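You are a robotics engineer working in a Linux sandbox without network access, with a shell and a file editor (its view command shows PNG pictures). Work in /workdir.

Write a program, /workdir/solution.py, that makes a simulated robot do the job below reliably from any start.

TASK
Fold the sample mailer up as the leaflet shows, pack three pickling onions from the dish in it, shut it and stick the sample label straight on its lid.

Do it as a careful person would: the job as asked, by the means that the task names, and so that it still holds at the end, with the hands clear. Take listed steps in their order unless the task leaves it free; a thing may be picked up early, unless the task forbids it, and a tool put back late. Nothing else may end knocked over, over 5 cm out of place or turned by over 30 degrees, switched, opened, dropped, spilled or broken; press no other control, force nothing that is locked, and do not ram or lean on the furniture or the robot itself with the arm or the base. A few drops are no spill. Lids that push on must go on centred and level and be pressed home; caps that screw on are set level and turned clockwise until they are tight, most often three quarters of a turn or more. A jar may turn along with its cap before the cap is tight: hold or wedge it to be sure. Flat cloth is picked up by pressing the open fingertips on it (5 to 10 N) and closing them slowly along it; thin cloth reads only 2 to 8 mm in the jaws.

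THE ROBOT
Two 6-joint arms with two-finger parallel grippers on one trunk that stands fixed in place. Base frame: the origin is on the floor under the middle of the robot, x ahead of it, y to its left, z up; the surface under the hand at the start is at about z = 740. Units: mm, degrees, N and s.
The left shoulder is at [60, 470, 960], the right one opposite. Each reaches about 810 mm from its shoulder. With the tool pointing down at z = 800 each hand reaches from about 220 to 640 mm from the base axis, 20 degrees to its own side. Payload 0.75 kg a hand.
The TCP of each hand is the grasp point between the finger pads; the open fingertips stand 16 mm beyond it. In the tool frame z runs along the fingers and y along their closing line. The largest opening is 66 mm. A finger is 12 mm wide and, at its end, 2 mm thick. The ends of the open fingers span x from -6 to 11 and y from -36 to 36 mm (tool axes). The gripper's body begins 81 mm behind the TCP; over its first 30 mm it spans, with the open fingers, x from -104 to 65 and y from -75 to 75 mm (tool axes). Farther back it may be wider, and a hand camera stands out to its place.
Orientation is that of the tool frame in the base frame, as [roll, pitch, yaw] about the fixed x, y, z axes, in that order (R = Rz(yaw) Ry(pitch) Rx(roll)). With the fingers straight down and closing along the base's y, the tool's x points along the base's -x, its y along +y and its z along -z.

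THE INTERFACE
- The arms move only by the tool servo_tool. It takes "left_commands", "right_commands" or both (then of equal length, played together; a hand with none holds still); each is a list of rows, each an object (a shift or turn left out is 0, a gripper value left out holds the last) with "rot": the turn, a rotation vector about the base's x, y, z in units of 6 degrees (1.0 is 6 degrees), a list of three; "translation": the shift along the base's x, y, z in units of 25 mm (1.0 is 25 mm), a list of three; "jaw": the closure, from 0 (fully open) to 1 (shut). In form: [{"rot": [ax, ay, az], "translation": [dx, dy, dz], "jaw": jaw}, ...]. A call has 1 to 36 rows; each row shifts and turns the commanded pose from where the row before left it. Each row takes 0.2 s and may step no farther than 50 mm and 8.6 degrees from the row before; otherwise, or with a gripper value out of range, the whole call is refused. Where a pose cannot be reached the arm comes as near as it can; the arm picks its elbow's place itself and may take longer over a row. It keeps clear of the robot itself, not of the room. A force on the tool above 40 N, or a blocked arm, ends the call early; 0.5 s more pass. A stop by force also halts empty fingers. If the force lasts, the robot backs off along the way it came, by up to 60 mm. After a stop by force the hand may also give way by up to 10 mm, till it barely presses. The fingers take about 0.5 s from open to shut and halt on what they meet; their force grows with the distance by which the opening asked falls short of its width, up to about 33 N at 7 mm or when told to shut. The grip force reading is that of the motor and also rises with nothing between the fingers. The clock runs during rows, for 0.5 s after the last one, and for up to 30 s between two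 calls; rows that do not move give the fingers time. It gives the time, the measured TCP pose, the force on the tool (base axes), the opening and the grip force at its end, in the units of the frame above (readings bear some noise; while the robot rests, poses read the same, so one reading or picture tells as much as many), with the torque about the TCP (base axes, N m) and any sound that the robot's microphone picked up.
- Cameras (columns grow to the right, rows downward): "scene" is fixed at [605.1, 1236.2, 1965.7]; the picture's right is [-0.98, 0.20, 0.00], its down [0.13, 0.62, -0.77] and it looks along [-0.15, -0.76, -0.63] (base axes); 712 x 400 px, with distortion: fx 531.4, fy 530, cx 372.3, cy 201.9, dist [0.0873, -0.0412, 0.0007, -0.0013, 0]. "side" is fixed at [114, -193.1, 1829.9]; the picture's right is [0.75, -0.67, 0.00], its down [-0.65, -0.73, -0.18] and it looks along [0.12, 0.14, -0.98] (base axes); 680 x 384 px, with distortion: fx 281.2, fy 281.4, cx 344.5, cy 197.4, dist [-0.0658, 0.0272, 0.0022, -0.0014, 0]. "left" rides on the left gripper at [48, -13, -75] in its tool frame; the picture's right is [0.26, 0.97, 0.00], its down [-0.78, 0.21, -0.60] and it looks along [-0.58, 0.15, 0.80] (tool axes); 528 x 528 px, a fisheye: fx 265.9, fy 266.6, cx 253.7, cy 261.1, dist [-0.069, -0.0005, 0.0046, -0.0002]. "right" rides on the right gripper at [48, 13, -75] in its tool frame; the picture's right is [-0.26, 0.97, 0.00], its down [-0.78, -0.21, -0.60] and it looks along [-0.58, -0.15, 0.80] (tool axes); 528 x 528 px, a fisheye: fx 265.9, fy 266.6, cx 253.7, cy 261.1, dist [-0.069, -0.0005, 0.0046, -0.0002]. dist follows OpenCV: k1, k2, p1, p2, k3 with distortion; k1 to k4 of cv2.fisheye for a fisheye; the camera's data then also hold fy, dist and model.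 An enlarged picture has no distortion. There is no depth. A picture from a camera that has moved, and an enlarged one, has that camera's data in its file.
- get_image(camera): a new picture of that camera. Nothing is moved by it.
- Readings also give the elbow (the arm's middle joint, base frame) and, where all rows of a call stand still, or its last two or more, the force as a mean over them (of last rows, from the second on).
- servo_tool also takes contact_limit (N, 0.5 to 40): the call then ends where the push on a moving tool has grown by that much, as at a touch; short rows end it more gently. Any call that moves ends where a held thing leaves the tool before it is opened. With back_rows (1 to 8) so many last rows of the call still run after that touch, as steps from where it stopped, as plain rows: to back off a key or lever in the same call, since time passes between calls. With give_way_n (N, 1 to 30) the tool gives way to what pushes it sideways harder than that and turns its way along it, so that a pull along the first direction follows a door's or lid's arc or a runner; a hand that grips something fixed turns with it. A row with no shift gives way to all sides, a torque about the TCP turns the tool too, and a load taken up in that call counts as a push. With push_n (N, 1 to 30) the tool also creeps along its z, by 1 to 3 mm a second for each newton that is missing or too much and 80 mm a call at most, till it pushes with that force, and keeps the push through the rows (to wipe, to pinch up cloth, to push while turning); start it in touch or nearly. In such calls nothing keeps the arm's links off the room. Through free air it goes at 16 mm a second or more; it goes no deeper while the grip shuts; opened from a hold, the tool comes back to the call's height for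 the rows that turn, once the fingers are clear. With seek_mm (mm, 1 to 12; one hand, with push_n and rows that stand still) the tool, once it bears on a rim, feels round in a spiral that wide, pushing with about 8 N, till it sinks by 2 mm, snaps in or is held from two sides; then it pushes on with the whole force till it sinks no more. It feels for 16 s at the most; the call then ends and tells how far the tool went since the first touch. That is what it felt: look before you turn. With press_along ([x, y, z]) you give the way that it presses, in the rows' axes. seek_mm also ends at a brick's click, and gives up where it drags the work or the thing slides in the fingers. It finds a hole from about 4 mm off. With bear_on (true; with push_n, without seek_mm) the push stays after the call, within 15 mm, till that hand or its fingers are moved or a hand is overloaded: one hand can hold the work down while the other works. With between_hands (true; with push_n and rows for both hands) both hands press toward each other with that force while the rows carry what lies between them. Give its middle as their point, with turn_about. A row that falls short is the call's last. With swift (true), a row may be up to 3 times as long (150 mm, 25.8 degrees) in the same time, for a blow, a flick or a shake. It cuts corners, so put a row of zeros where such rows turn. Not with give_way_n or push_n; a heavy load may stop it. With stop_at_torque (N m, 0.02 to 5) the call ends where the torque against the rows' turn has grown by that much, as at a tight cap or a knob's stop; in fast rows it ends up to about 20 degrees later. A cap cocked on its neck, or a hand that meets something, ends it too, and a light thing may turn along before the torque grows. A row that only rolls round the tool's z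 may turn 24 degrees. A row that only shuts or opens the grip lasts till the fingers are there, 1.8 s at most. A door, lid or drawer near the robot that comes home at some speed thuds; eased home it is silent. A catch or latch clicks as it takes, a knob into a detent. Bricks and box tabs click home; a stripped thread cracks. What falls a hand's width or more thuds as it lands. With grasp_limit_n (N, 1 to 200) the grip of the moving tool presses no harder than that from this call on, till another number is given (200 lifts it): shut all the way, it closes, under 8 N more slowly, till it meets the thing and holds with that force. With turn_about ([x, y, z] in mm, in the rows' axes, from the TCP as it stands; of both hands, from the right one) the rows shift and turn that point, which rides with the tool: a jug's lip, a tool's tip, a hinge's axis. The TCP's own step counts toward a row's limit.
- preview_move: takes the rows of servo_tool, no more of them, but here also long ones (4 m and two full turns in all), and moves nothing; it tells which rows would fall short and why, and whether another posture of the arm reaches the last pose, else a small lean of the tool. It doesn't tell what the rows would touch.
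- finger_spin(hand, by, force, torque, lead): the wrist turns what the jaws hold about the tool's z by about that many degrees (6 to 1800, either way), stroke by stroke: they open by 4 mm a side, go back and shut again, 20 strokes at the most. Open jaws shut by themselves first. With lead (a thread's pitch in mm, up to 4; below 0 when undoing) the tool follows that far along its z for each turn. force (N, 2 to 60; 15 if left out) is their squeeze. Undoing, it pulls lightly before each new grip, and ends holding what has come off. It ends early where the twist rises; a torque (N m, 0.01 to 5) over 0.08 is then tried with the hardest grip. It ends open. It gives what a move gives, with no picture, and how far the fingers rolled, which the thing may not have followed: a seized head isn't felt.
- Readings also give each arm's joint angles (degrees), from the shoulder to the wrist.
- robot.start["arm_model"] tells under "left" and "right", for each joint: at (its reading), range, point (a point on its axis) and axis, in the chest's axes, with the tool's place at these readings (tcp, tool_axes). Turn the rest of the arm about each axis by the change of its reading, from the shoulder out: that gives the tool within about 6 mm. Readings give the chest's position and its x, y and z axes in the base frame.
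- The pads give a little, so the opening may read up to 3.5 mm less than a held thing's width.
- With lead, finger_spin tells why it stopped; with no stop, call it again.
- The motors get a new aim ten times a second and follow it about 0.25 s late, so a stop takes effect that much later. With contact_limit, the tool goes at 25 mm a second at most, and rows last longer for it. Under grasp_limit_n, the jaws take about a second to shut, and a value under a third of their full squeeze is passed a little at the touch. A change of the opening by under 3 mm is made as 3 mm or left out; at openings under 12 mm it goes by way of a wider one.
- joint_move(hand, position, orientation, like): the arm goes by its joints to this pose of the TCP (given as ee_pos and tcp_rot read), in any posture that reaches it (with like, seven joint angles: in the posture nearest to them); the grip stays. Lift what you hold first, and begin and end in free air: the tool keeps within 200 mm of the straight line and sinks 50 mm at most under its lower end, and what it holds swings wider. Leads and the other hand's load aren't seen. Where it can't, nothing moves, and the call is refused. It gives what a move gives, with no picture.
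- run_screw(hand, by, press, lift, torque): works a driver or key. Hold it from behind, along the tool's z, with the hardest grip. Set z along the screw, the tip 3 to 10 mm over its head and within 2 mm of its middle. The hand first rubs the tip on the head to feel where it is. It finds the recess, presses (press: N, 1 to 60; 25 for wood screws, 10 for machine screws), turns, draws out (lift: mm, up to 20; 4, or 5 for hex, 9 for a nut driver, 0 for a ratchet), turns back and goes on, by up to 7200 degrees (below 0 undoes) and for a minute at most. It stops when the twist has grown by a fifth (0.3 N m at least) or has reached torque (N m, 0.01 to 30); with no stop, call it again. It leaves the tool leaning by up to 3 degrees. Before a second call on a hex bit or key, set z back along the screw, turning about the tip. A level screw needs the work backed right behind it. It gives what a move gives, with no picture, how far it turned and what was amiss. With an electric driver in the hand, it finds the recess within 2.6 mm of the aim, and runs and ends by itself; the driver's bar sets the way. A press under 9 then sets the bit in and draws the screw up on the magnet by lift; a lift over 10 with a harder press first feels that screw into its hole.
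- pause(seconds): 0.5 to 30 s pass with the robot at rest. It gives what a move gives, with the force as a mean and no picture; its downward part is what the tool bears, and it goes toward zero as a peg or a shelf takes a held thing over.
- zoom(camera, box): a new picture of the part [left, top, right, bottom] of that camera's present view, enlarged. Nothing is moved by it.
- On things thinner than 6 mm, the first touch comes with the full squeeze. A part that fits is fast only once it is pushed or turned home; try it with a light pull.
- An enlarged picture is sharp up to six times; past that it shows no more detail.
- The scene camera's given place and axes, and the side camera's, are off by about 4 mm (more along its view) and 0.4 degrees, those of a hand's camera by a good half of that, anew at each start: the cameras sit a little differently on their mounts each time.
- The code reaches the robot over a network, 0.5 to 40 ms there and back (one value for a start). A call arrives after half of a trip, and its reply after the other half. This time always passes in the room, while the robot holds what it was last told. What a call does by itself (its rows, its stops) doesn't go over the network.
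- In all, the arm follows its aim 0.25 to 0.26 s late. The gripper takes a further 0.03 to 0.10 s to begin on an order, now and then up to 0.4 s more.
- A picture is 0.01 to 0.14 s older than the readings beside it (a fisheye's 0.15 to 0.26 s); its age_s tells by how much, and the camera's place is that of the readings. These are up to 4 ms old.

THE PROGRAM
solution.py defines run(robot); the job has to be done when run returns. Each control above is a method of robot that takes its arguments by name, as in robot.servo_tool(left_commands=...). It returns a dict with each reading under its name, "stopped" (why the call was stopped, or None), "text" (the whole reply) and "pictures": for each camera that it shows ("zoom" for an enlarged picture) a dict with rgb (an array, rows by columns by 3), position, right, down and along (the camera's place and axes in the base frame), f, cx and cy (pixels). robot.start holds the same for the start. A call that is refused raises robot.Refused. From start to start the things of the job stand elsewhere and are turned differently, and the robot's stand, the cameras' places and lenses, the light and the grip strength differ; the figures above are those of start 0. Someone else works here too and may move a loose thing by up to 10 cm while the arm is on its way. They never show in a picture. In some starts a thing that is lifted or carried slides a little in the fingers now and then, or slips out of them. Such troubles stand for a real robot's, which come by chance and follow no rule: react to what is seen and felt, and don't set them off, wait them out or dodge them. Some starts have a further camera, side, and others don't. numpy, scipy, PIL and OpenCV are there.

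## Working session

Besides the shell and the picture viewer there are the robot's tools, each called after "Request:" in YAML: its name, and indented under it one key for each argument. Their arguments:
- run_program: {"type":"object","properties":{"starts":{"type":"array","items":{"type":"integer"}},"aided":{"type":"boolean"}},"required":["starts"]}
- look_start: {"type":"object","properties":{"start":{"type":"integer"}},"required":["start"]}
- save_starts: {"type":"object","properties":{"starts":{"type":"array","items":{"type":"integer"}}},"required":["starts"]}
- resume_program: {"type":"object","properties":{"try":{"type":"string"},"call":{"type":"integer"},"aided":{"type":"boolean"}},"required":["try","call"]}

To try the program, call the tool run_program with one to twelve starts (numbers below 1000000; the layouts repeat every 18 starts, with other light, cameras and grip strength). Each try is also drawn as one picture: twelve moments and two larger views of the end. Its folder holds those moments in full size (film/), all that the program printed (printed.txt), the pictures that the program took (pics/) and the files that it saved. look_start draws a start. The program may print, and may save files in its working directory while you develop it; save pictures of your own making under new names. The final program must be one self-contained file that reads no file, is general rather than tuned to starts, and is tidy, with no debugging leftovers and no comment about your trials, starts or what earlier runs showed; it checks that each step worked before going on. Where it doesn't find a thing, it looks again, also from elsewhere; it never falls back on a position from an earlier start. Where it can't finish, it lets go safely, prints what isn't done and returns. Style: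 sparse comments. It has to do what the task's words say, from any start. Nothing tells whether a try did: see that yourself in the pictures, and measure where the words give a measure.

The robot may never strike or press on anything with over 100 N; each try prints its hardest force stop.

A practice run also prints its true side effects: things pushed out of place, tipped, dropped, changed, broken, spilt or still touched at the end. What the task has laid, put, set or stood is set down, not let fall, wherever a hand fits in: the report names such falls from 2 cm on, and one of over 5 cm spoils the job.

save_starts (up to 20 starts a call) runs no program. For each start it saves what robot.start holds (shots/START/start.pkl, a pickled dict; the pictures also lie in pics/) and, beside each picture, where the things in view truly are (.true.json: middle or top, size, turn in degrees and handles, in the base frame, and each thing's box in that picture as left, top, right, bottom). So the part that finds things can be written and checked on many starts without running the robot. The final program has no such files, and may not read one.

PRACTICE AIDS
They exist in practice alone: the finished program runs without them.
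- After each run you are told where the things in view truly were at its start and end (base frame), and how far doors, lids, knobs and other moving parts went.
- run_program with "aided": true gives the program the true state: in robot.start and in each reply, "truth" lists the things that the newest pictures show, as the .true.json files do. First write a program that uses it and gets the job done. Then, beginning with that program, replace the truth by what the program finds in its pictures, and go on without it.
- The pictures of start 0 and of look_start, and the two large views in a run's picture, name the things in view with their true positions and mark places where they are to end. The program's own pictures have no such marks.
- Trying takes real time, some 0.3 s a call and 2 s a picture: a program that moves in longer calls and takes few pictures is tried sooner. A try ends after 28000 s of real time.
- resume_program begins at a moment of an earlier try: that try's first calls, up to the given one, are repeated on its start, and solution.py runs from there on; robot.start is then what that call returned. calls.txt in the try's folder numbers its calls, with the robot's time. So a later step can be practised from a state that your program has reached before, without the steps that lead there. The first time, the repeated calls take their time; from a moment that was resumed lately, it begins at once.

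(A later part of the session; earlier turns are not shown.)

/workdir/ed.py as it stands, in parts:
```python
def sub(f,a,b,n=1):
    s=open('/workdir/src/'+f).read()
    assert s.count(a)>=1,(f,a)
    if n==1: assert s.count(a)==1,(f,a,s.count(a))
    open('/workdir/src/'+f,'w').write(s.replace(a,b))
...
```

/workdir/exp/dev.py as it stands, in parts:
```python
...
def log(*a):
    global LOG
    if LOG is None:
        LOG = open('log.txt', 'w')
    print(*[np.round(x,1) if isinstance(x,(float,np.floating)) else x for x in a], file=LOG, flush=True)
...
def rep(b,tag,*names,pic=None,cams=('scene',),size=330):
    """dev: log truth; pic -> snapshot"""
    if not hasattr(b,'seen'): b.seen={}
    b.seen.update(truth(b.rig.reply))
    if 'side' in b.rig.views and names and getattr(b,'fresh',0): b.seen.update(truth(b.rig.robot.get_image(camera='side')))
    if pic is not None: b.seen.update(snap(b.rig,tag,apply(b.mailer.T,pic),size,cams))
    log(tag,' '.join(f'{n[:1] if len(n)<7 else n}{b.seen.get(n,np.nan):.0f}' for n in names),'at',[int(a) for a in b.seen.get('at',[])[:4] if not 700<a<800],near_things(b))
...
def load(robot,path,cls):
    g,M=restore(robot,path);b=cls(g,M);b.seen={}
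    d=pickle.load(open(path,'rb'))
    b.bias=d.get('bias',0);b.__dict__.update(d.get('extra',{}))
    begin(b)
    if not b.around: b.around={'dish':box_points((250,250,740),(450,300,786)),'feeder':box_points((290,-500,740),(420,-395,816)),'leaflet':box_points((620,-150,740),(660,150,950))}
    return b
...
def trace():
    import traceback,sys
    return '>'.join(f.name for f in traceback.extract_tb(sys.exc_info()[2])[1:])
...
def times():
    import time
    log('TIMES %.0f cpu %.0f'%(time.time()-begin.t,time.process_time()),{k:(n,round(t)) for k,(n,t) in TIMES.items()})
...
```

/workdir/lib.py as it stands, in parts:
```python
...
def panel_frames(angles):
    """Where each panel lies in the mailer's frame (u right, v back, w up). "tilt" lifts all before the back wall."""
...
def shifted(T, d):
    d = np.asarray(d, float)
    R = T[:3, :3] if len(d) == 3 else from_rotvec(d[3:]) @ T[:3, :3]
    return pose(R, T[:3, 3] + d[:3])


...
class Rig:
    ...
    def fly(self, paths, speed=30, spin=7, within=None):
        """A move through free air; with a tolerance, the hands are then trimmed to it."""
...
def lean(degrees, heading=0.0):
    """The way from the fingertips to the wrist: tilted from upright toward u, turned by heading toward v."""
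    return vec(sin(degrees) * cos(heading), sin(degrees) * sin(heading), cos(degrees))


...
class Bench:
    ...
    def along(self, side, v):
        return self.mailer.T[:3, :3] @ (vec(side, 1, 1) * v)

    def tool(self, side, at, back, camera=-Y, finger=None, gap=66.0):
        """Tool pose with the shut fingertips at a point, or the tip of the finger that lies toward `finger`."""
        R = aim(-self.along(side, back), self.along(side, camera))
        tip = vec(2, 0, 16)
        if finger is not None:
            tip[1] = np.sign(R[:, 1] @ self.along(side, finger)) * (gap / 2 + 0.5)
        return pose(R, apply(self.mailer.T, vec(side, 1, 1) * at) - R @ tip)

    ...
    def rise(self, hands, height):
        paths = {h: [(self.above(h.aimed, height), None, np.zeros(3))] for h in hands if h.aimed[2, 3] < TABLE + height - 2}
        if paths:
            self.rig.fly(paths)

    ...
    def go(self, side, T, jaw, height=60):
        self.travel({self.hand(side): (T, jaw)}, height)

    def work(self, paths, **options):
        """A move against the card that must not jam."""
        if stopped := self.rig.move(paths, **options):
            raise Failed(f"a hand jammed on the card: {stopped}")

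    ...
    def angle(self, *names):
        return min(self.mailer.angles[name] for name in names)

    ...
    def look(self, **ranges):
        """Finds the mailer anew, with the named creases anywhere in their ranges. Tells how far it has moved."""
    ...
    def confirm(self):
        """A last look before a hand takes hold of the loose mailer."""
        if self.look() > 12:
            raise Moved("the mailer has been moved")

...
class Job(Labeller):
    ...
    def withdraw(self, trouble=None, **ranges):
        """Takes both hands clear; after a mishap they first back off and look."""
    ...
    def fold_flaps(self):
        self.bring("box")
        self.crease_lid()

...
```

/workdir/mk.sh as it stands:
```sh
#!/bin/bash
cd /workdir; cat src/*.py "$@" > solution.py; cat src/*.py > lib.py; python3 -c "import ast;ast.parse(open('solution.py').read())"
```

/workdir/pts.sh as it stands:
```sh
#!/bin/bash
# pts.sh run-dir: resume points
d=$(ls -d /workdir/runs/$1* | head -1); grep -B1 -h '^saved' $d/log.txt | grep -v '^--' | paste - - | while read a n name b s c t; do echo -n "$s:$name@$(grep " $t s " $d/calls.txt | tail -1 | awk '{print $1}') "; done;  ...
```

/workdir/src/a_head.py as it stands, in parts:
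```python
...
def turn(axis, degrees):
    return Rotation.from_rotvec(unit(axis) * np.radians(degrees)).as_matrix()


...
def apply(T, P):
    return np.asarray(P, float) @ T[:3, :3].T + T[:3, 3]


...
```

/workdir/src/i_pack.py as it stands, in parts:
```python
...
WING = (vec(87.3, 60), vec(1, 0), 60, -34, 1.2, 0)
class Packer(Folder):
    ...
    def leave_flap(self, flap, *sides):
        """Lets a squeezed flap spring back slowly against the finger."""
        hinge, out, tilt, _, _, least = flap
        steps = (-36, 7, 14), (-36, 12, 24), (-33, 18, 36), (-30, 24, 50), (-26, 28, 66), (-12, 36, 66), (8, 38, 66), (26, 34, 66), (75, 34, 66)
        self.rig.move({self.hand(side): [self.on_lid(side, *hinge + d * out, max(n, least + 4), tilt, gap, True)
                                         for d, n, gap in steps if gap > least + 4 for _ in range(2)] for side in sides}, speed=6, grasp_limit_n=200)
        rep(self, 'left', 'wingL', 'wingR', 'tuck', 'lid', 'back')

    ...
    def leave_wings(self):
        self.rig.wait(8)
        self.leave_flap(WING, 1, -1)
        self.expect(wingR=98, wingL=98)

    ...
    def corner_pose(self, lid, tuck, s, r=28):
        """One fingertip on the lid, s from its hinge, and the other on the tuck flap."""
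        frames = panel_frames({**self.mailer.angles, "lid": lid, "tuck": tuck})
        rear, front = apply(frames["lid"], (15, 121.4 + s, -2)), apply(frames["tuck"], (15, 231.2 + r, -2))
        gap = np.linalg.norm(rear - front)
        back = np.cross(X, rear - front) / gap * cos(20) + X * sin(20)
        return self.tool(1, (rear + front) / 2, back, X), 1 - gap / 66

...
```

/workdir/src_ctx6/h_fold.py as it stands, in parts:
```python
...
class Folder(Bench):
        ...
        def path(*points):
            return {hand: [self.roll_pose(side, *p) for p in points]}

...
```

```bash
cd /workdir; for n in 139 140 142 143 153 144; do d=runs/137_start$n; echo $d; grep "^packed" $d/log.txt | tail -1; grep -A400 "== .* fold_flaps" $d/log.txt | grep -v "^swept\|saved\|touch" | cut -c1-150 | awk '/== .* lower_lid/{n++} n<2' | head -32; done 2>&1
```

```text
runs/137_start139
packed [array([52.3, 22. , 23. ]), array([-52. ,  15.5,  23. ]), array([ -0.2, -14. ,  23. ])]
== 12 fold_flaps
bring box [372. -34. -90.] [8. 8. 4.]
look51 confirm [374 -35 -88] err [-1.3  0.5  0.8] sup 555
squeezed 34.3 w-0 w1 t135 l0 b90 at [380, -35, -88] 
left w-0 w1 t75 l-0 b90 at [380, -35, -88] 
look52 crease_lid [378 -34 -87] err [-2.1  0.9  0.7] sup 401 tuck=75/75~1
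squeezed 7.8 w-0 w172 t75 l-1 b90 at [379, -35, -88] 
squeezed 7.0 w172 w172 t75 l-1 b90 at [382, -35, -88] 
left w103 w104 t75 l-1 b90 at [394, -37, -87] 
look53 attempt [392 -35 -87] err [-1.7  1.8  0.3] sup 675 lid=-0/-1~0 tuck=75/75~1 wingR=101/104~7 wingL=108/103~4
== 13 lower_lid
bring shut [380. -34. -90.] [ 8. 10.  4.]
look54 confirm [392 -35 -87] err [-1.7  1.5  0.3] sup 528 wingL=108/103
KEYS {'stopped in row 3 (left hand)': 'the held thing left the tool; the commanded pose is now the measured one'}
STOP stopped in row 3 (left hand): the held thing left the tool; the comman
KEYS {'stopped in row 2 (left hand)': 'the held thing left the tool; the commanded pose is now the measured one'}
STOP stopped in row 2 (left hand): the held thing left the tool; the comman
look55 bring [391 -30 -88] err [-1.3  0.7  0. ] sup 606 wingL=108/103
bring shut [380. -34. -90.] [ 8. 10.  4.]
look56 confirm [392 -30 -88] err [-0.3  0.7  0.1] sup 546 wingL=108/103
down l-1 t110 b90 f90 w103 w103 at [393, -31, -88] 
arc 0 [-1.1 -3.6 -0.7] l3 t115 b90 f90 w103 w103 at [394, -31, -88] 
arc 15 [0.9 1.4 5.7] l12 t115 b91 f89 w103 w103 at [395, -32, -89] 
arc 30 [1.  4.6 9.4] l24 t114 b91 f89 w103 w103 at [394, -33, -89] 
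arc 45 [-1.1  0.7 10.4] l40 t115 b91 f89 w103 w103 at [395, -31, -89] 
arc 54 [-2.5 -2.6  2.3] l56 t111 b91 f89 w103 w103 at [403, -30, -87] 
KEYS {'stopped in row 1 (right hand)': 'the held thing left the tool; the commanded pose is now the measured one'}
STOP stopped in row 1 (right hand): the held thing left the tool; the comma
arc 60 [-3.8  1.4  8.7] l58 t104 b91 f91 w102 w103 at [407, -29, -86] 
arc 66 [-3.9  5.2 16.2] l59 t103 b91 f91 w102 w103 at [407, -29, -86] 
arc 68 [-0.4  1.1  1.9] l70 t75 b91 f91 w102 w103 at [408, -29, -86] 
arc 72 [ 0.3  1.9 -0.3] l74 t75 b91 f91 w102 w103 at [406, -30, -87] 
runs/137_start140
packed [array([47.7, 22.6, 23. ]), array([ -2.5, -14.6,  23. ]), array([-49.1,  18.5,  23. ])]
== 12 fold_flaps
bring box [372. -34. -90.] [8. 8. 4.]
look53 confirm [370 -34 -90] err [ 1.8  0.8 -0. ] sup 634
squeezed 28.5 w0 w0 t141 l0 b91 at [374, -35, -90] 
left w0 w0 t77 l-1 b91 at [374, -35, -89] 
look54 crease_lid [374 -33 -89] err [-0.   1.6  0. ] sup 454 tuck=76/77~1
squeezed 7.2 w0 w172 t77 l-1 b90 at [373, -35, -90] 
squeezed 6.8 w172 w172 t77 l-1 b90 at [379, -34, -90] 
left w103 w104 t77 l-1 b90 at [386, -35, -89] 
look55 attempt [387 -33 -89] err [0.6 2.2 0.2] sup 821 lid=0/nan~0 tuck=77/77~1 wingR=101/104~2 wingL=104/103~2
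== 13 lower_lid
bring shut [380. -34. -90.] [ 8. 10.  4.]
look56 confirm [388 -33 -89] err [1.7 1.9 0.2] sup 646
down l-1 t110 b90 f90 w103 w104 at [387, -35, -89] 
arc 0 [-1.4  0.7  0.5] l1 t115 b90 f90 w103 w104 at [388, -35, -89] 
arc 15 [-0.3  3.3  2.7] l11 t115 b91 f90 w103 w104 at [388, -35, -89] 
arc 30 [1.3 5.5 7.8] l22 t115 b91 f90 w103 w103 at [387, -35, -89] 
arc 45 [-2.3  2.7  9.8] l38 t115 b91 f90 w103 w103 at [389, -32, -89] 
arc 54 [-3.1 -1.3  2.1] l56 t105 b91 f90 w103 w103 at [400, -31, -90] 
arc 60 [-3.8  1.3  6.4] l58 t105 b91 f90 w103 w103 at [401, -30, -89] 
arc 66 [-4.2  5.2 14. ] l58 t105 b91 f90 w103 w103 at [402, -30, -89] 
arc 68 [-1.9  1.7  5.1] l66 t77 b91 f90 w102 w103 at [400, -31, -89] 
arc 72 [-1.9  3.8  4.2] l70 t77 b91 f90 w102 w103 at [398, -32, -90] 
arc 82 [-1.4  3.5  3.1] l80 t77 b91 f90 w102 w103 at [396, -33, -90] 
arc 91 [-1.8  4.2  6.6] l86 t59 b91 f91 w102 w103 at [396, -33, -90] 
arc 95 [-3.   5.6 11. ] l86 t51 b91 f91 w102 w103 at [398, -31, -90] 
look57 attempt [397 -31 -89] err [1.3 1.1 0.6] sup 555 lid=51/49~0 wingR=102/103~8 wingL=105/102~4
runs/137_start142
packed [array([51.2, 17.6, 23. ]), array([  1.4, -10.2,  23. ]), array([-46.1,  23.4,  23. ])]
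== 12 fold_flaps
bring box [372. -34. -90.] [8. 8. 4.]
look48 confirm [375 -35 -89] err [ 3.2 -2.6  0.1] sup 503
squeezed 37.0 w0 w2 t133 l1 b90 at [378, -33, -88] 
left w0 w2 t75 l-1 b90 at [378, -32, -88] 
look49 crease_lid [381 -35 -88] err [ 2.6 -2.7 -0.1] sup 304 tuck=75/75~1
squeezed 7.3 w1 w172 t75 l-1 b90 at [377, -32, -89] 
squeezed 7.6 w172 w172 t75 l-1 b90 at [381, -31, -90] 
left w103 w104 t75 l-1 b90 at [392, -33, -90] 
look50 attempt [395 -35 -89] err [ 3.2 -1.9  0.8] sup 576 lid=0/nan~0 tuck=74/nan~1 wingR=98/104~7 wingL=100/103~5
== 13 lower_lid
bring shut [380. -34. -90.] [ 8. 10.  4.]
look51 confirm [395 -35 -89] err [ 3.1 -2.4  0.8] sup 436 wingR=98/104
look52 bring [393 -30 -89] err [ 4.2 -1.9 -0.2] sup 528
bring shut [380. -34. -90.] [ 8. 10.  4.]
look53 confirm [394 -29 -89] err [ 4.7 -1.5 -0. ] sup 440 wingR=98/103
down l-2 t109 b90 f90 w103 w103 at [389, -28, -89] 
arc 0 [-1.2 -2.   1.5] l1 t115 b90 f90 w103 w103 at [389, -28, -89] 
arc 15 [0.3 0.5 4.2] l11 t115 b91 f89 w102 w103 at [390, -29, -90] 
arc 30 [0.6 3.7 9.2] l22 t115 b91 f89 w102 w103 at [390, -29, -90] 
arc 45 [-2.4  0.1 10.6] l39 t115 b91 f89 w102 w103 at [392, -26, -90] 
KEYS {'stopped in row 5 (right hand)': 'the held thing left the tool; the commanded pose is now the measured one'}
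STOP stopped in row 5 (right hand): the held thing left the tool; the comma
arc 54 [-3.3 -2.3  0.9] l58 t102 b91 f89 w102 w103 at [407, -25, -89] 
arc 60 [-3.8  1.   7.9] l58 t103 b91 f91 w102 w103 at [407, -25, -89] 
arc 66 [-4.1  5.5 15.2] l59 t102 b91 f90 w102 w103 at [407, -24, -89] 
arc 68 [-2.6  8.6 14.6] l60 t79 b91 f90 w102 w103 at [408, -25, -89] 
arc 72 [-2.4 13.7 17.6] l61 t75 b91 f90 w102 w104 at [408, -25, -89] 
arc 82 [-3.5 20.6 29. ] l61 t75 b91 f90 w102 w106 at [408, -25, -89] 
TROUBLE the lid is blocked lower_lid>shut
look54 withdraw [392 -37 -94] err [ 2.4 -2.5  0.1] sup 446 lid=57/55~0 wingR=101/104~8 wingL=109/102~8
look55 attempt [419 -68 -78] err [ 5.3 -2.   0.6] sup 506 lid=47/nan~0 wingR=101/103~8 wingL=102/102~3
runs/137_start143
packed [array([48.7, 16.3, 23. ]), array([-53.5,  14.4,  23. ]), array([ -1.6, -17.9,  23. ])]
== 11 fold_flaps
bring box [372. -34. -90.] [8. 8. 4.]
look53 confirm [371 -32 -89] err [5.2 0.8 0.1] sup 371
squeezed 31.0 w-0 w-2 t139 l0 b90 at [372, -33, -88] 
left w-0 w-2 t77 l-0 b90 at [372, -32, -88] 
look54 crease_lid [375 -31 -88] err [2.9 0.9 0.4] sup 252 tuck=77/77~1
squeezed 7.6 w-0 w172 t77 l-1 b90 at [371, -32, -88] 
squeezed 6.8 w172 w172 t77 l-1 b90 at [375, -33, -87] 
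left w103 w104 t77 l-1 b90 at [390, -35, -84] 
look55 attempt [394 -33 -84] err [ 3.9  1.6 -0.5] sup 491 lid=0/nan~0 tuck=76/nan~2 wingR=97/104~7 wingL=108/103~2
== 12 lower_lid
bring shut [380. -34. -90.] [ 8. 10.  4.]
look56 confirm [394 -34 -84] err [ 4.   1.4 -0.5] sup 456 wingR=97/104
KEYS {'stopped in row 3 (left hand)': 'the held thing left the tool; the commanded pose is now the measured one'}
STOP stopped in row 3 (left hand): the held thing left the tool; the comman
KEYS {'stopped in row 2 (left hand)': 'the held thing left the tool; the commanded pose is now the measured one'}
STOP stopped in row 2 (left hand): the held thing left the tool; the comman
look57 bring [388 -33 -89] err [4.3 0.2 0.4] sup 485 wingR=97/103
bring shut [380. -34. -90.] [ 8. 10.  4.]
look58 confirm [388 -32 -89] err [4.5 0.7 0.4] sup 390 wingR=97/103 wingL=108/103
down l-1 t114 b90 f90 w103 w103 at [384, -33, -89] 
arc 0 [-1.7 -3.5 -0.6] l4 t115 b89 f90 w103 w103 at [386, -33, -88] 
arc 15 [-1.1  0.2  3. ] l12 t115 b91 f89 w103 w103 at [388, -33, -88] 
arc 30 [-0.1  2.4  7.5] l24 t115 b91 f89 w103 w103 at [388, -33, -88] 
arc 45 [-2.8  0.3  9. ] l40 t115 b91 f89 w103 w103 at [390, -30, -88] 
KEYS {'stopped in row 6 (right hand)': 'the held thing left the tool; the commanded pose is now the measured one'}
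STOP stopped in row 6 (right hand): the held thing left the tool; the comma
arc 54 [-3.1 -2.2  1.3] l57 t101 b91 f89 w102 w103 at [403, -28, -86] 
arc 60 [-2.6 -2.5 -0.5] l64 t97 b91 f90 w102 w103 at [404, -28, -86] 
arc 66 [-1.9 -1.8  1.8] l68 t93 b91 f90 w102 w103 at [404, -28, -86] 
arc 68 [-0.9  1.5  3.3] l68 t77 b91 f90 w102 w103 at [405, -28, -86] 
arc 72 [-1.   2.4  2.8] l72 t77 b91 f90 w102 w103 at [405, -28, -86] 
runs/137_start153
packed [array([49.8, 18.9, 23. ]), array([-50. ,  19.1,  23. ]), array([  1.2, -12.9,  23. ])]
== 13 fold_flaps
bring box [372. -34. -90.] [8. 8. 4.]
look64 confirm [370 -34 -90] err [ 4.  -1.3  0.2] sup 553
squeezed 36.5 w0 w-2 t132 l1 b90 at [373, -33, -89] 
left w0 w-2 t74 l-0 b90 at [370, -33, -90] 
look65 crease_lid [373 -33 -89] err [ 3.4 -0.3  0.8] sup 317 tuck=75/74~1
squeezed 7.4 w0 w172 t74 l-1 b90 at [368, -33, -90] 
squeezed 2.2 w10 w172 t74 l-1 b90 at [371, -32, -90] 
left w24 w172 t74 l-1 b90 at [371, -31, -91] 
look66 fold_wing [376 -31 -91] err [5.3 0.2 0.4] sup 391 wingL=26/24~2
squeezed 7.3 w172 w172 t74 l-1 b90 at [375, -32, -91] 
left w103 w104 t74 l-1 b90 at [390, -35, -89] 
look67 attempt [394 -35 -89] err [ 4.1  0.1 -0.1] sup 549 lid=0/nan~0 tuck=73/nan~2 wingR=99/104~7 wingL=100/103~5
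== 14 lower_lid
bring shut [380. -34. -90.] [ 8. 10.  4.]
look68 confirm [395 -36 -89] err [ 4.8 -0.8  0. ] sup 507
look69 bring [395 -28 -87] err [4.9 0.2 0.5] sup 538
bring shut [380. -34. -90.] [ 8. 10.  4.]
look70 confirm [395 -28 -86] err [ 5.  -0.1  0.6] sup 500
STOP stopped in row 5 (left hand): the held thing left the tool; the comman
look71 bring [386 -33 -90] err [ 4.1 -0.7  0.6] sup 582
bring shut [380. -34. -90.] [ 8. 10.  4.]
look72 confirm [387 -32 -90] err [ 5.4 -0.3  0.7] sup 472
down l-1 t109 b90 f89 w102 w103 at [382, -32, -91] 
arc 0 [-1.6 -1.2 -1.1] l4 t115 b90 f89 w102 w103 at [387, -32, -90] 
arc 15 [-0.6  2.8  5.1] l12 t115 b91 f90 w102 w103 at [387, -33, -90] 
arc 30 [-0.1  5.3  7.6] l25 t114 b91 f90 w102 w103 at [387, -33, -90] 
arc 45 [-2.3  2.6 10.4] l40 t115 b91 f90 w102 w103 at [388, -31, -90] 
KEYS {'stopped in row 6 (right hand)': 'the held thing left the tool; the commanded pose is now the measured one'}
STOP stopped in row 6 (right hand): the held thing left the tool; the comma
arc 54 [-4.  -2.   1.4] l58 t101 b91 f90 w102 w103 at [399, -29, -89] 
arc 60 [-4.2  1.5  8.7] l58 t102 b91 f90 w102 w103 at [399, -29, -89] 
runs/137_start144
packed [array([49.2, 21.2, 23. ]), array([ -2.1, -14.6,  23. ]), array([-52. ,  16.6,  23. ])]
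== 13 fold_flaps
bring box [372. -34. -90.] [8. 8. 4.]
look50 confirm [370 -33 -90] err [-4.3 -3.3 -0.4] sup 703
squeezed 27.9 w0 w4 t141 l1 b90 at [381, -30, -89] 
left w0 w4 t77 l-0 b90 at [381, -29, -89] 
look51 crease_lid [376 -32 -89] err [-5.5 -3.2 -0.1] sup 453 tuck=77/77~1
squeezed 6.6 w1 w172 t77 l-0 b90 at [381, -28, -89] 
squeezed 6.6 w172 w172 t77 l-1 b90 at [385, -27, -89] 
left w103 w104 t77 l-1 b90 at [393, -29, -90] 
look52 attempt [388 -31 -90] err [-4.6 -2.2  0.1] sup 826 lid=1/nan~0 tuck=76/nan~1 wingR=101/104~2 wingL=101/103~2
== 14 lower_lid
bring shut [380. -34. -90.] [ 8. 10.  4.]
look53 confirm [389 -32 -90] err [-4.1 -2.9  0. ] sup 652
down l-1 t110 b90 f90 w103 w104 at [393, -28, -90] 
arc 0 [ 0.4 -0.3  0.7] l1 t115 b90 f90 w103 w104 at [394, -28, -90] 
arc 15 [0.8 0.6 3.1] l11 t115 b91 f90 w103 w104 at [394, -28, -90] 
arc 30 [1.3 5.  8.5] l22 t115 b91 f90 w103 w103 at [394, -28, -90] 
arc 45 [-1.9  0.3  8.9] l39 t115 b91 f90 w103 w103 at [397, -25, -90] 
arc 54 [-2.5 -2.5  1.1] l55 t112 b91 f90 w103 w103 at [405, -24, -89] 
arc 60 [-1.9 -2.9  1.4] l61 t111 b91 f90 w103 w103 at [405, -24, -88] 
arc 66 [-1.1 -1.   0.9] l66 t108 b91 f89 w103 w103 at [406, -24, -88] 
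arc 68 [-0.5  3.6  5.4] l65 t105 b91 f89 w102 w103 at [405, -25, -88] 
arc 72 [-0.3  4.3  6.1] l67 t104 b91 f89 w102 w103 at [402, -25, -89] 
arc 82 [0.  3.5 2.5] l79 t99 b91 f89 w102 w103 at [401, -26, -89] 
arc 91 [0.1 3.1 2.3] l88 t92 b91 f89 w101 w103 at [400, -26, -89] 
arc 95 [-0.4  3.8  3.5] l91 t88 b91 f89 w101 w103 at [401, -26, -89] 
look54 attempt [396 -30 -89] err [-3.8 -3.6 -0.2] sup 751 lid=86/nan~1 wingR=109/103~8 wingL=101/101~8
== 15 place_label
bring shut [380. -34. -90.] [ 8. 10.  4.]
look55 confirm [395 -29 -89] err [-4.7 -3.3 -0.3] sup 281 wingR=90/103 wingL=90/101
look56 bring [375 -34 -90] err [-4.5 -3.   0.1] sup 742 wingR=90/103 wingL=90/101
bring shut [380. -34. -90.] [ 8. 10.  4.]
```

```bash
cd /workdir && for d in runs/133_* runs/137_*; do echo -n "${d#runs/}: "; awk '/== .* lower_lid/{n++} n==1' $d/log.txt | grep "^down\|^arc \(0\|30\|45\|54\|60\|66\|68\|72\|95\)" | sed -E 's/^(down|arc [0-9]+) *(\[[^]]*\])? l(-?[0-9]+) t([0-9]+) .* at \[([0-9]+),.*/l\3 t\4 x\5/' | tr '\n' '|'; echo; done
```

```text
133_start112: l-1 t112 x382|l4 t115 x390|l26 t115 x387|l41 t115 x388|l56 t113 x392|l62 t111 x396|l66 t105 x397|l66 t105 x397|l67 t104 x393|l91 t88 x391|
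133_start118: l-1 t110 x380|l-0 t115 x380|l22 t115 x380|l38 t115 x382|l55 t113 x390|l61 t106 x395|l65 t105 x395|l65 t105 x394|l67 t104 x390|l91 t88 x389|
133_start119: l-1 t113 x389|l4 t115 x396|l25 t115 x397|l40 t115 x398|l56 t115 x403|l61 t114 x404|l66 t106 x404|l64 t105 x404|l69 t104 x401|l91 t88 x400|
133_start121: l-2 t112 x388|l4 t115 x395|l27 t115 x394|l42 t115 x395|l58 t111 x401|l64 t105 x405|l70 t104 x405|l69 t104 x403|l72 t103 x403|l92 t88 x401|
133_start123: l-1 t110 x385|l0 t115 x385|l23 t115 x385|l40 t115 x388|l56 t112 x395|l64 t105 x402|l70 t104 x402|l69 t104 x401|l72 t103 x396|l91 t88 x396|
133_start124: l-1 t111 x377|l1 t115 x379|l21 t115 x379|l22 t115 x379|
133_start127: 
133_start128: l1 t113 x381|l4 t115 x385|l25 t114 x385|l41 t115 x386|l59 t109 x395|l64 t107 x396|l68 t104 x397|l69 t104 x396|l71 t103 x392|l91 t88 x392|
133_start129: l-1 t110 x384|l3 t115 x385|l24 t115 x386|l41 t115 x388|l56 t112 x395|l62 t109 x397|l67 t105 x398|l66 t105 x397|l70 t104 x394|l91 t88 x393|
133_start132: l-1 t110 x381|l0 t115 x382|l22 t115 x383|l38 t115 x384|l55 t112 x392|l63 t106 x398|l68 t104 x398|l68 t104 x396|l70 t104 x394|l91 t88 x392|
133_start133: l-1 t109 x373|l-0 t115 x374|l20 t115 x373|l37 t115 x375|l54 t115 x383|l60 t114 x384|l64 t106 x385|l64 t105 x385|l67 t104 x382|l91 t88 x381|
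133_start138: l-1 t110 x386|l-0 t115 x387|l23 t115 x387|l40 t115 x390|l57 t112 x398|l64 t105 x403|l68 t104 x403|l69 t104 x401|l72 t103 x397|l92 t88 x396|
137_start139: l-1 t110 x393|l3 t115 x394|l24 t114 x394|l40 t115 x395|l56 t111 x403|l58 t104 x407|l59 t103 x407|l70 t75 x408|l74 t75 x406|l87 t45 x408|
137_start140: l-1 t110 x387|l1 t115 x388|l22 t115 x387|l38 t115 x389|l56 t105 x400|l58 t105 x401|l58 t105 x402|l66 t77 x400|l70 t77 x398|l86 t51 x398|
137_start142: l-2 t109 x389|l1 t115 x389|l22 t115 x390|l39 t115 x392|l58 t102 x407|l58 t103 x407|l59 t102 x407|l60 t79 x408|l61 t75 x408|
137_start143: l-1 t114 x384|l4 t115 x386|l24 t115 x388|l40 t115 x390|l57 t101 x403|l64 t97 x404|l68 t93 x404|l68 t77 x405|l72 t77 x405|l86 t49 x407|
137_start144: l-1 t110 x393|l1 t115 x394|l22 t115 x394|l39 t115 x397|l55 t112 x405|l61 t111 x405|l66 t108 x406|l65 t105 x405|l67 t104 x402|l91 t88 x401|
137_start145: l-1 t110 x386|l2 t115 x388|l23 t115 x388|l39 t115 x390|l56 t115 x396|l62 t114 x398|l66 t106 x399|l66 t105 x398|l70 t103 x395|l91 t88 x393|
137_start146: l0 t111 x392|l0 t115 x392|l22 t115 x392|l40 t115 x395|l57 t112 x404|l62 t108 x406|l67 t105 x407|l67 t105 x405|l70 t104 x403|l91 t88 x403|
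137_start147: l-1 t111 x393|l2 t115 x393|l24 t115 x396|l41 t115 x399|l56 t114 x404|l61 t114 x405|l67 t109 x406|l65 t105 x405|l71 t103 x402|l91 t88 x400|
137_start149: l-1 t110 x387|l1 t115 x390|l23 t115 x390|l40 t115 x391|l56 t114 x400|l62 t105 x406|l67 t104 x406|l68 t104 x405|l70 t104 x402|l91 t88 x400|
137_start150: l0 t111 x387|l0 t115 x388|l21 t115 x389|l40 t115 x393|l56 t113 x400|l62 t112 x403|l67 t105 x404|l66 t105 x402|l72 t103 x400|l91 t88 x399|
137_start152: l0 t107 x390|l-0 t114 x391|l24 t115 x391|l40 t115 x392|l56 t114 x399|l62 t106 x409|l67 t105 x409|l68 t104 x408|l71 t103 x404|l91 t88 x403|
137_start153: l-1 t109 x382|l4 t115 x387|l25 t114 x387|l40 t115 x388|l58 t101 x399|l58 t102 x399|l59 t102 x399|l70 t74 x399|l73 t74 x399|l87 t46 x398|
```

```bash
cd /workdir && for d in runs/12[0-9]_* runs/13[0-4]_*; do h=$(head -1 $d/log.txt 2>/dev/null | cut -c1-60); case "$h" in /workdir*) echo $d $h $(stat -c %y $d/log.txt | cut -c12-19) $(grep TIMES $d/log.txt | cut -c1-14) $(grep -m1 "^==" $d/log.txt);; esac; done; for n in 139 140 142 143 153; do ./pts.sh 137_start$n | tr ' ' '\n' | grep -m2 "fold_flaps\|lower_lid" | tr '\n' ' '; grep TIMES runs/137_start$n/log.txt; done
```

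```text
runs/120_start88 /workdir/runs/119_start88/s12.pkl 11:40:01 TIMES 183 cpu == 13 fold_flaps
runs/121_start88 /workdir/runs/119_start88/s12.pkl 11:47:23 TIMES 236 cpu == 13 fold_flaps
runs/124_start123 /workdir/runs/123_start123/s5.pkl 13:17:02 TIMES 45 cpu 1
s12:fold_flaps@804 s13:lower_lid@860 TIMES 1989 cpu 96 {'servo_tool': (709, 1492), 'get_image': (196, 218), 'zoom': (160, 141), 'pause': (8, 27)}
s12:fold_flaps@841 s13:lower_lid@900 TIMES 2091 cpu 98 {'servo_tool': (774, 1606), 'get_image': (206, 210), 'zoom': (170, 139), 'pause': (8, 27)}
s12:fold_flaps@739 s13:lower_lid@801 TIMES 1800 cpu 94 {'servo_tool': (643, 1332), 'get_image': (188, 204), 'zoom': (152, 130), 'pause': (8, 26)}
s11:fold_flaps@834 s12:lower_lid@892 TIMES 1988 cpu 95 {'servo_tool': (741, 1486), 'get_image': (200, 217), 'zoom': (164, 151), 'pause': (9, 27)}
s13:fold_flaps@949 s14:lower_lid@1021 TIMES 2313 cpu 110 {'servo_tool': (835, 1801), 'get_image': (228, 200), 'zoom': (192, 141), 'pause': (8, 48)}
```

```bash
cd /workdir && grep -h "STOP\|TROUBLE\|JAM\|GAVE" runs/137_*/log.txt | cut -c1-110 | sed -E 's/row [0-9]+//' | sort | uniq -c | sort -rn; for d in runs/137_*; do echo -n "${d#runs/137_}: "; grep "^==" $d/log.txt | awk '{print $3}' | uniq -c | awk '$1>1{printf "%s×%s ",$2,$1}'; echo -n " | 40N in: "; awk '/^==/{s=$3} /^STOP/&&!/held/{printf "%s ",s}' $d/log.txt; echo; done
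```

```text
     29 TROUBLE the mailer has been moved lower_lid>bring>carry>confirm
     10 STOP stopped in  (left hand): the held thing left the tool; the comman
      8 STOP stopped in  (left hand): the force on the tool passed its limit a
      6 STOP stopped in  (right hand): the held thing left the tool; the comma
      5 STOP stopped in  (right hand): the force on the tool passed its limit 
      4 GAVE UP the mailer has been moved close>attempt
      2 STOP stopped in  (left hand): the force on the tool passed its limit 
      1 TROUBLE the lid is blocked lower_lid>shut
      1 TROUBLE the left hand can't reach [423. -76. 863.] lower_lid>bring>carry>go>travel>cross>posture
      1 GAVE UP the left hand can't reach [423. -76. 863.] close>attempt
start139: square_back×2 pack_one×3 lower_lid×7  | 40N in: raise_front raise_front 
start140: raise_front×2 pack_one×3 lower_lid×7  | 40N in: 
start142: raise_front×2 pack_one×3 lower_lid×7  | 40N in: 
start143: pack_one×3 lower_lid×7  | 40N in: raise_front raise_front raise_front 
start144: raise_front×2 square_back×2 pack_one×3  | 40N in: raise_front 
start145: raise_front×2 square_back×2 pack_one×3  | 40N in: raise_front 
start146: raise_front×2 square_back×2 pack_one×3  | 40N in: 
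start147: raise_front×2 square_back×2 earsL×2 pack_one×3  | 40N in: 
start149: raise_front×2 square_back×2 pack_one×3  | 40N in: raise_front side_wallL place_label 
start150: raise_front×2 pack_one×3  | 40N in: raise_front 
start152: raise_front×2 pack_one×3  | 40N in: raise_front 
start153: raise_front×2 square_back×2 pack_one×3 lower_lid×7  | 40N in: raise_front raise_front side_wallL 
```

```bash
cd /workdir && cat > exp/e43.py <<'E'
_run=run
def run(robot):
    import glob
    t=robot.start['time']
    for p in glob.glob('/workdir/runs/1[3-9]*/s*.pkl'):
        log0=open(os.path.dirname(p)+'/log.txt').read()
        if 'saved %s t %s\n'%(os.path.basename(p)[:-4],round(t,1)) in log0 and np.abs(pickle.load(open(p,'rb'))['src']['left']['read'][:3,3]-robot.start['left_ee_pos']).max()<1: break
    else: raise Exception('no pkl for %s'%t)
    job=load(robot,p,Job);log(p)
    try: experiment(job)
    except Failed as e: log('GAVE UP',e,trace())
    times()
def shut2(self,s=76,r=40,t=116,F=None,off=(0,0,0),stop=False):
    rig, hand, lid = self.rig, self.hand(1), self.angle("lid")
    N = ('lid', 'tuck', 'back', 'front', 'wingL', 'wingR')
    def on_top(a, pitch, gap):
        at = apply(panel_frames({**self.mailer.angles, "lid": a})["lid"], (15, 121.4+s, -2))
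        return self.tool(1, at, turn(X, pitch) @ lean(20), X, Y, gap), 1 - gap / 66
    def say(tag):
        rep(self, '%s %s w%.1f g%.1f' % (tag, self.mailer.T[:3, :3].T @ (hand.T - hand.aimed)[:3, 3],hand.width,rig.reply['right_grasp_force']), *N)
    T,jaw=self.corner_pose(lid,t,s,r)
    out = self.along(1, turn(X, lid) @ Z)
    self.go(1, shifted(T, 60 * out), 1-58/66, 200)
    self.confirm()
    self.mailer.place=self.mailer.place+(off[0],0,0);hand.local[2]+=off[2]
    T,jaw=self.corner_pose(lid,t,s,r);log('gap',66*(1-jaw))
    rig.fly({hand: [shifted(T, 48 * out)]}, within=1.5)
    self.work({hand: [T,T]}, speed=5);say('down')
    if F: self.work({hand: [(T,1)]*5}, grasp_limit_n=F)
    else: self.work({hand: [(T,jaw)]*3})
    say('pinch')
    for a in (15,30,40,48,54,58,61,64):
        if a>lid:
            self.work({hand:[self.corner_pose(a,t,s,r)[0]]*2},speed=4,spin=4);say('arc %d'%a)
    for p in ((68, 30, 52), (72, 20, 62), (82, 10, 66), (91, 5, 66), (95, 5, 66))[:1 if stop else 9]:
        self.work({hand: [on_top(*p)] * 2}, speed=4, spin=4,grasp_limit_n=200);say('top %d'%p[0])
    self.rise([hand], 190);say('up')
def experiment(job):
    if job.angle('tuck')<30: job.fold_flaps();job.withdraw();job.look(lid=(-10,40),tuck=(50,100),wingL=(60,110),wingR=(60,110))
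    shut2(job)
E
python3 - <<'E'
from ed import *
sub('i_pack.py','''        self.leave_flap(WING, 1, -1)
''','''        self.leave_flap(WING, -1)
        self.leave_flap(WING, 1)
''')
E
./mk.sh exp/dev.py exp/e43.py
```

```text
(no output)
```

Request:
resume_program:
  try: "137_start142"
  call: 801
  aided: true

```text
start 142: the program ran to its end; ended at 1092 s after 33 calls; force stops 0; side effects: none; picture: runs/138_start142/film.png
truly, at the start (base frame, mm): sample mailer middle [251.0, -28.0, 741.0], turned -77.0 degrees; pickling onion middle [300.0, 266.0, 763.0], turned 99.0 degrees; sample mailer inside top [255.0, -27.0, 743.0], turned -77.0 degrees; pickling onion middle [374.0, 282.0, 765.0], turned 99.0 degrees; pickling onion middle [450.0, 288.0, 764.0], turned 99.0 degrees; sample label middle [319.0, -439.0, 815.0], turned -66.0 degrees; sample mailer right back ear middle [364.0, -124.0, 741.0], turned to 0.0 degrees (shut 90.0, open 0.0); sample mailer back wall middle [338.0, -7.0, 741.0], turned to -0.0 degrees (shut 90.0, open 0.0); dish middle [375.0, 277.0, 749.0], turned 99.0 degrees; sample mailer right outer wall middle [281.0, -155.0, 741.0], turned to -0.0 degrees (shut 90.0, open 0.0); sample mailer right lid wing middle [448.0, -95.0, 741.0], turned to 0.0 degrees (shut 90.0, open 0.0); sample mailer lid middle [422.0, 13.0, 741.0], turned to -0.0 degrees (shut 90.0, open 0.0); sample mailer right wall top middle [290.0, -190.0, 741.0], turned to 0.0 degrees (shut 90.0, open 0.0); sample mailer left lid wing middle [397.0, 121.0, 741.0], turned to 0.0 degrees (shut 90.0, open 0.0); sample mailer right inner wall middle [298.0, -225.0, 741.0], turned to 0.0 degrees (shut 90.0, open 0.0); sample mailer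 right front ear middle [194.0, -165.0, 741.0], turned to -0.0 degrees (shut 90.0, open 0.0)
truly, at the end (base frame, mm): sample mailer middle [391.0, -34.0, 741.0], turned -90.0 degrees; pickling onion middle [417.0, 13.0, 762.0], turned 1.0 degrees; sample mailer inside top [395.0, -34.0, 743.0], turned -90.0 degrees; pickling onion middle [414.0, -86.0, 764.0], turned 0.0 degrees; pickling onion middle [381.0, -36.0, 763.0], turned 2.0 degrees; sample label middle [319.0, -439.0, 815.0], turned -66.0 degrees; sample mailer lid middle [392.0, -34.0, 804.0], turned to 91.3 degrees (shut 90.0, open 0.0); sample mailer left wall top middle [392.0, 62.0, 806.0], turned to 90.6 degrees (shut 90.0, open 0.0); sample mailer right wall top middle [391.0, -129.0, 806.0], turned to 94.0 degrees (shut 90.0, open 0.0); sample mailer front wall middle [334.0, -33.0, 774.0], turned to 89.2 degrees (shut 90.0, open 0.0); sample mailer tuck flap middle [337.0, -34.0, 773.0], turned to 88.4 degrees (shut 90.0, open 0.0); sample mailer right lid wing middle [392.0, -115.0, 781.0], turned to 103.2 degrees (shut 90.0, open 0.0); sample mailer left outer wall middle [392.0, 65.0, 774.0], turned to 89.6 degrees (shut 90.0, open 0.0); sample mailer right front ear middle [359.0, -129.0, 773.0], turned to 89.5 degrees (shut 90.0, open 0.0); sample mailer left inner wall middle [392.0, 58.0, 774.0], turned to 88.7 degrees (shut 90.0, open 0.0); sample mailer left back ear middle [422.0, 61.0, 772.0], turned to 89.5 degrees (shut 90.0, open 0.0)
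truly, parts that move: sample mailer right back ear turns from 90 (shut) to 0 (open) degrees: 0 at the start, -46.7 to 157.4 on the way, 89.5 at the end; sample mailer back wall turns from 90 (shut) to 0 (open) degrees: -0 at the start, -0 to 103.4 on the way, 91.1 at the end; sample mailer right outer wall turns from 90 (shut) to 0 (open) degrees: -0 at the start, -0.2 to 90.5 on the way, 89.6 at the end; sample mailer right lid wing turns from 90 (shut) to 0 (open) degrees: 0 at the start, -3.4 to 172 on the way, 103.2 at the end; sample mailer lid turns from 90 (shut) to 0 (open) degrees: -0 at the start, -1.5 to 91.3 on the way, 91.3 at the end; sample mailer right wall top turns from 90 (shut) to 0 (open) degrees: 0 at the start, 0 to 99.4 on the way, 94 at the end; sample mailer left lid wing turns from 90 (shut) to 0 (open) degrees: 0 at the start, 0 to 172 on the way, 102.6 at the end; sample mailer right inner wall turns from 90 (shut) to 0 (open) degrees: 0 at the start, -0.1 to 105.6 on the way, 85.3 at the end
```

```bash
cd /workdir; cat runs/138_*/log.txt | cut -c1-150
```

```text
/workdir/runs/137_start142/s13.pkl
KEYS {"right joints allow a turn about the tool's z of": '[130.0, -210.0]'}
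look1 confirm [396 -35 -89] err [ 4.2 -1.7  0.7] sup 508 wingR=98/104
gap 42.8
down [-0.6 -1.7  5.7] w57.7 g0.0 l0 t104 b90 fnan w103 w104 at [392, -33, -90] 
pinch [-0.5 -1.5  6.4] w43.1 g1.5 l2 t109 b90 fnan w103 w104 at [392, -34, -90] 
arc 15 [0.7 1.6 6.5] w42.8 g1.0 l10 t113 b91 f90 w103 w103 at [392, -34, -90] 
arc 30 [1.2 3.7 8.6] w43.1 g1.6 l22 t115 b91 f90 w103 w103 at [392, -34, -90] 
arc 40 [0.6 2.4 8.5] w43.1 g1.9 l32 t115 b91 f90 w103 w103 at [392, -33, -90] 
arc 48 [-0.8  1.4  7.9] w43.4 g2.3 l41 t115 b91 f90 w103 w103 at [393, -32, -90] 
arc 54 [-1.6  0.8  8.9] w43.1 g2.2 l47 t115 b91 f90 w103 w103 at [393, -32, -90] 
arc 58 [-2.4 -1.9  3.8] w43.1 g1.3 l55 t114 b91 f90 w103 w103 at [393, -32, -90] 
arc 61 [-2.4 -1.5  3.8] w43.1 g1.6 l58 t114 b91 f90 w103 w103 at [394, -32, -90] 
arc 64 [-2.9 -1.6  3.7] w43.1 g1.9 l61 t114 b91 f90 w103 w103 at [394, -31, -90] 
top 68 [-1.9  1.6  6.6] w52.4 g0.5 l62 t106 b91 f89 w103 w103 at [392, -32, -90] 
top 72 [-2.   4.3  7.7] w62.7 g0.8 l64 t105 b91 f89 w103 w103 at [393, -33, -90] 
top 82 [-0.9  2.7  4.9] w66.1 g0.6 l77 t100 b91 f89 w103 w103 at [391, -33, -90] 
top 91 [-1.3  2.7  5.4] w66.1 g0.6 l87 t93 b91 f89 w103 w103 at [391, -33, -90] 
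top 95 [-1.7  2.9  5.5] w65.8 g0.3 l91 t88 b91 f89 w103 w103 at [391, -33, -90] 
up [1.  2.  1.8] w65.8 g0.1 l91 t88 b91 f89 w103 w103 at [391, -34, -90] 
TIMES 42 cpu 2 {'servo_tool': (28, 38), 'zoom': (2, 1), 'get_image': (2, 2)}
```

```bash
cd /workdir && sed -i 's/^    shut2(job)/    shut2(job,F=4,off=(-6,0,-6),stop=True);job.withdraw();job.look(lid=(0,95),tuck=(50,110));shut2(job,F=4)/' exp/e43.py && ./mk.sh exp/dev.py exp/e43.py
```

```text
(no output)
```

Request:
resume_program:
  try: "137_start142"
  call: 801
  aided: true

```text
start 142: the program ran to its end; ended at 1123 s after 50 calls; force stops 0; side effects: none; picture: runs/139_start142/film.png
truly, at the start (base frame, mm): sample mailer middle [251.0, -28.0, 741.0], turned -77.0 degrees; pickling onion middle [300.0, 266.0, 763.0], turned 99.0 degrees; sample mailer inside top [255.0, -27.0, 743.0], turned -77.0 degrees; pickling onion middle [374.0, 282.0, 765.0], turned 99.0 degrees; pickling onion middle [450.0, 288.0, 764.0], turned 99.0 degrees; sample label middle [319.0, -439.0, 815.0], turned -66.0 degrees; sample mailer right back ear middle [364.0, -124.0, 741.0], turned to 0.0 degrees (shut 90.0, open 0.0); sample mailer back wall middle [338.0, -7.0, 741.0], turned to -0.0 degrees (shut 90.0, open 0.0); dish middle [375.0, 277.0, 749.0], turned 99.0 degrees; sample mailer right outer wall middle [281.0, -155.0, 741.0], turned to -0.0 degrees (shut 90.0, open 0.0); sample mailer right lid wing middle [448.0, -95.0, 741.0], turned to 0.0 degrees (shut 90.0, open 0.0); sample mailer lid middle [422.0, 13.0, 741.0], turned to -0.0 degrees (shut 90.0, open 0.0); sample mailer right wall top middle [290.0, -190.0, 741.0], turned to 0.0 degrees (shut 90.0, open 0.0);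 sample mailer left lid wing middle [397.0, 121.0, 741.0], turned to 0.0 degrees (shut 90.0, open 0.0); sample mailer right inner wall middle [298.0, -225.0, 741.0], turned to 0.0 degrees (shut 90.0, open 0.0); sample mailer right front ear middle [194.0, -165.0, 741.0], turned to -0.0 degrees (shut 90.0, open 0.0)
truly, at the end (base frame, mm): sample mailer middle [477.0, -16.0, 741.0], turned -78.0 degrees; pickling onion middle [488.0, 37.0, 762.0], turned 12.0 degrees; pickling onion middle [505.0, -65.0, 764.0], turned 12.0 degrees; pickling onion middle [463.0, -21.0, 763.0], turned 13.0 degrees; sample label middle [319.0, -439.0, 815.0], turned -66.0 degrees; sample mailer tuck flap middle [437.0, -24.0, 878.0], turned to 75.0 degrees (shut 90.0, open 0.0); sample mailer left lid wing middle [463.0, 65.0, 833.0], turned to 102.4 degrees (shut 90.0, open 0.0); sample mailer left wall top middle [458.0, 77.0, 807.0], turned to 90.4 degrees (shut 90.0, open 0.0); sample mailer lid middle [497.0, -12.0, 848.0], turned to 39.5 degrees (shut 90.0, open 0.0); sample mailer right lid wing middle [496.0, -95.0, 833.0], turned to 103.0 degrees (shut 90.0, open 0.0); sample mailer left outer wall middle [457.0, 81.0, 774.0], turned to 89.6 degrees (shut 90.0, open 0.0); sample mailer left inner wall middle [459.0, 74.0, 774.0], turned to 89.0 degrees (shut 90.0, open 0.0); sample mailer front wall middle [422.0, -27.0, 774.0], turned to 89.6 degrees (shut 90.0, open 0.0); dish middle [375.0, 277.0, 749.0], turned 99.0 degrees; sample mailer right wall top middle [497.0, -109.0, 806.0], turned to 93.8 degrees (shut 90.0, open 0.0); sample mailer right front ear middle [466.0, -115.0, 773.0], turned to 89.5 degrees (shut 90.0, open 0.0)
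truly, parts that move: sample mailer right back ear turns from 90 (shut) to 0 (open) degrees: 0 at the start, 0 to 0 on the way, 0 at the end; sample mailer back wall turns from 90 (shut) to 0 (open) degrees: -0 at the start, -0 to 91.2 on the way, 90.9 at the end; sample mailer right outer wall turns from 90 (shut) to 0 (open) degrees: -0 at the start, -0 to 89.6 on the way, 89.6 at the end; sample mailer right lid wing turns from 90 (shut) to 0 (open) degrees: 0 at the start, 0 to 103.6 on the way, 103 at the end; sample mailer lid turns from 90 (shut) to 0 (open) degrees: -0 at the start, -4.6 to 72.2 on the way, 39.5 at the end; sample mailer right wall top turns from 90 (shut) to 0 (open) degrees: 0 at the start, 0 to 94.1 on the way, 93.8 at the end; sample mailer left lid wing turns from 90 (shut) to 0 (open) degrees: 0 at the start, 0 to 102.9 on the way, 102.4 at the end; sample mailer right inner wall turns from 90 (shut) to 0 (open) degrees: 0 at the start, 0 to 85.6 on the way, 85.6 at the end
```

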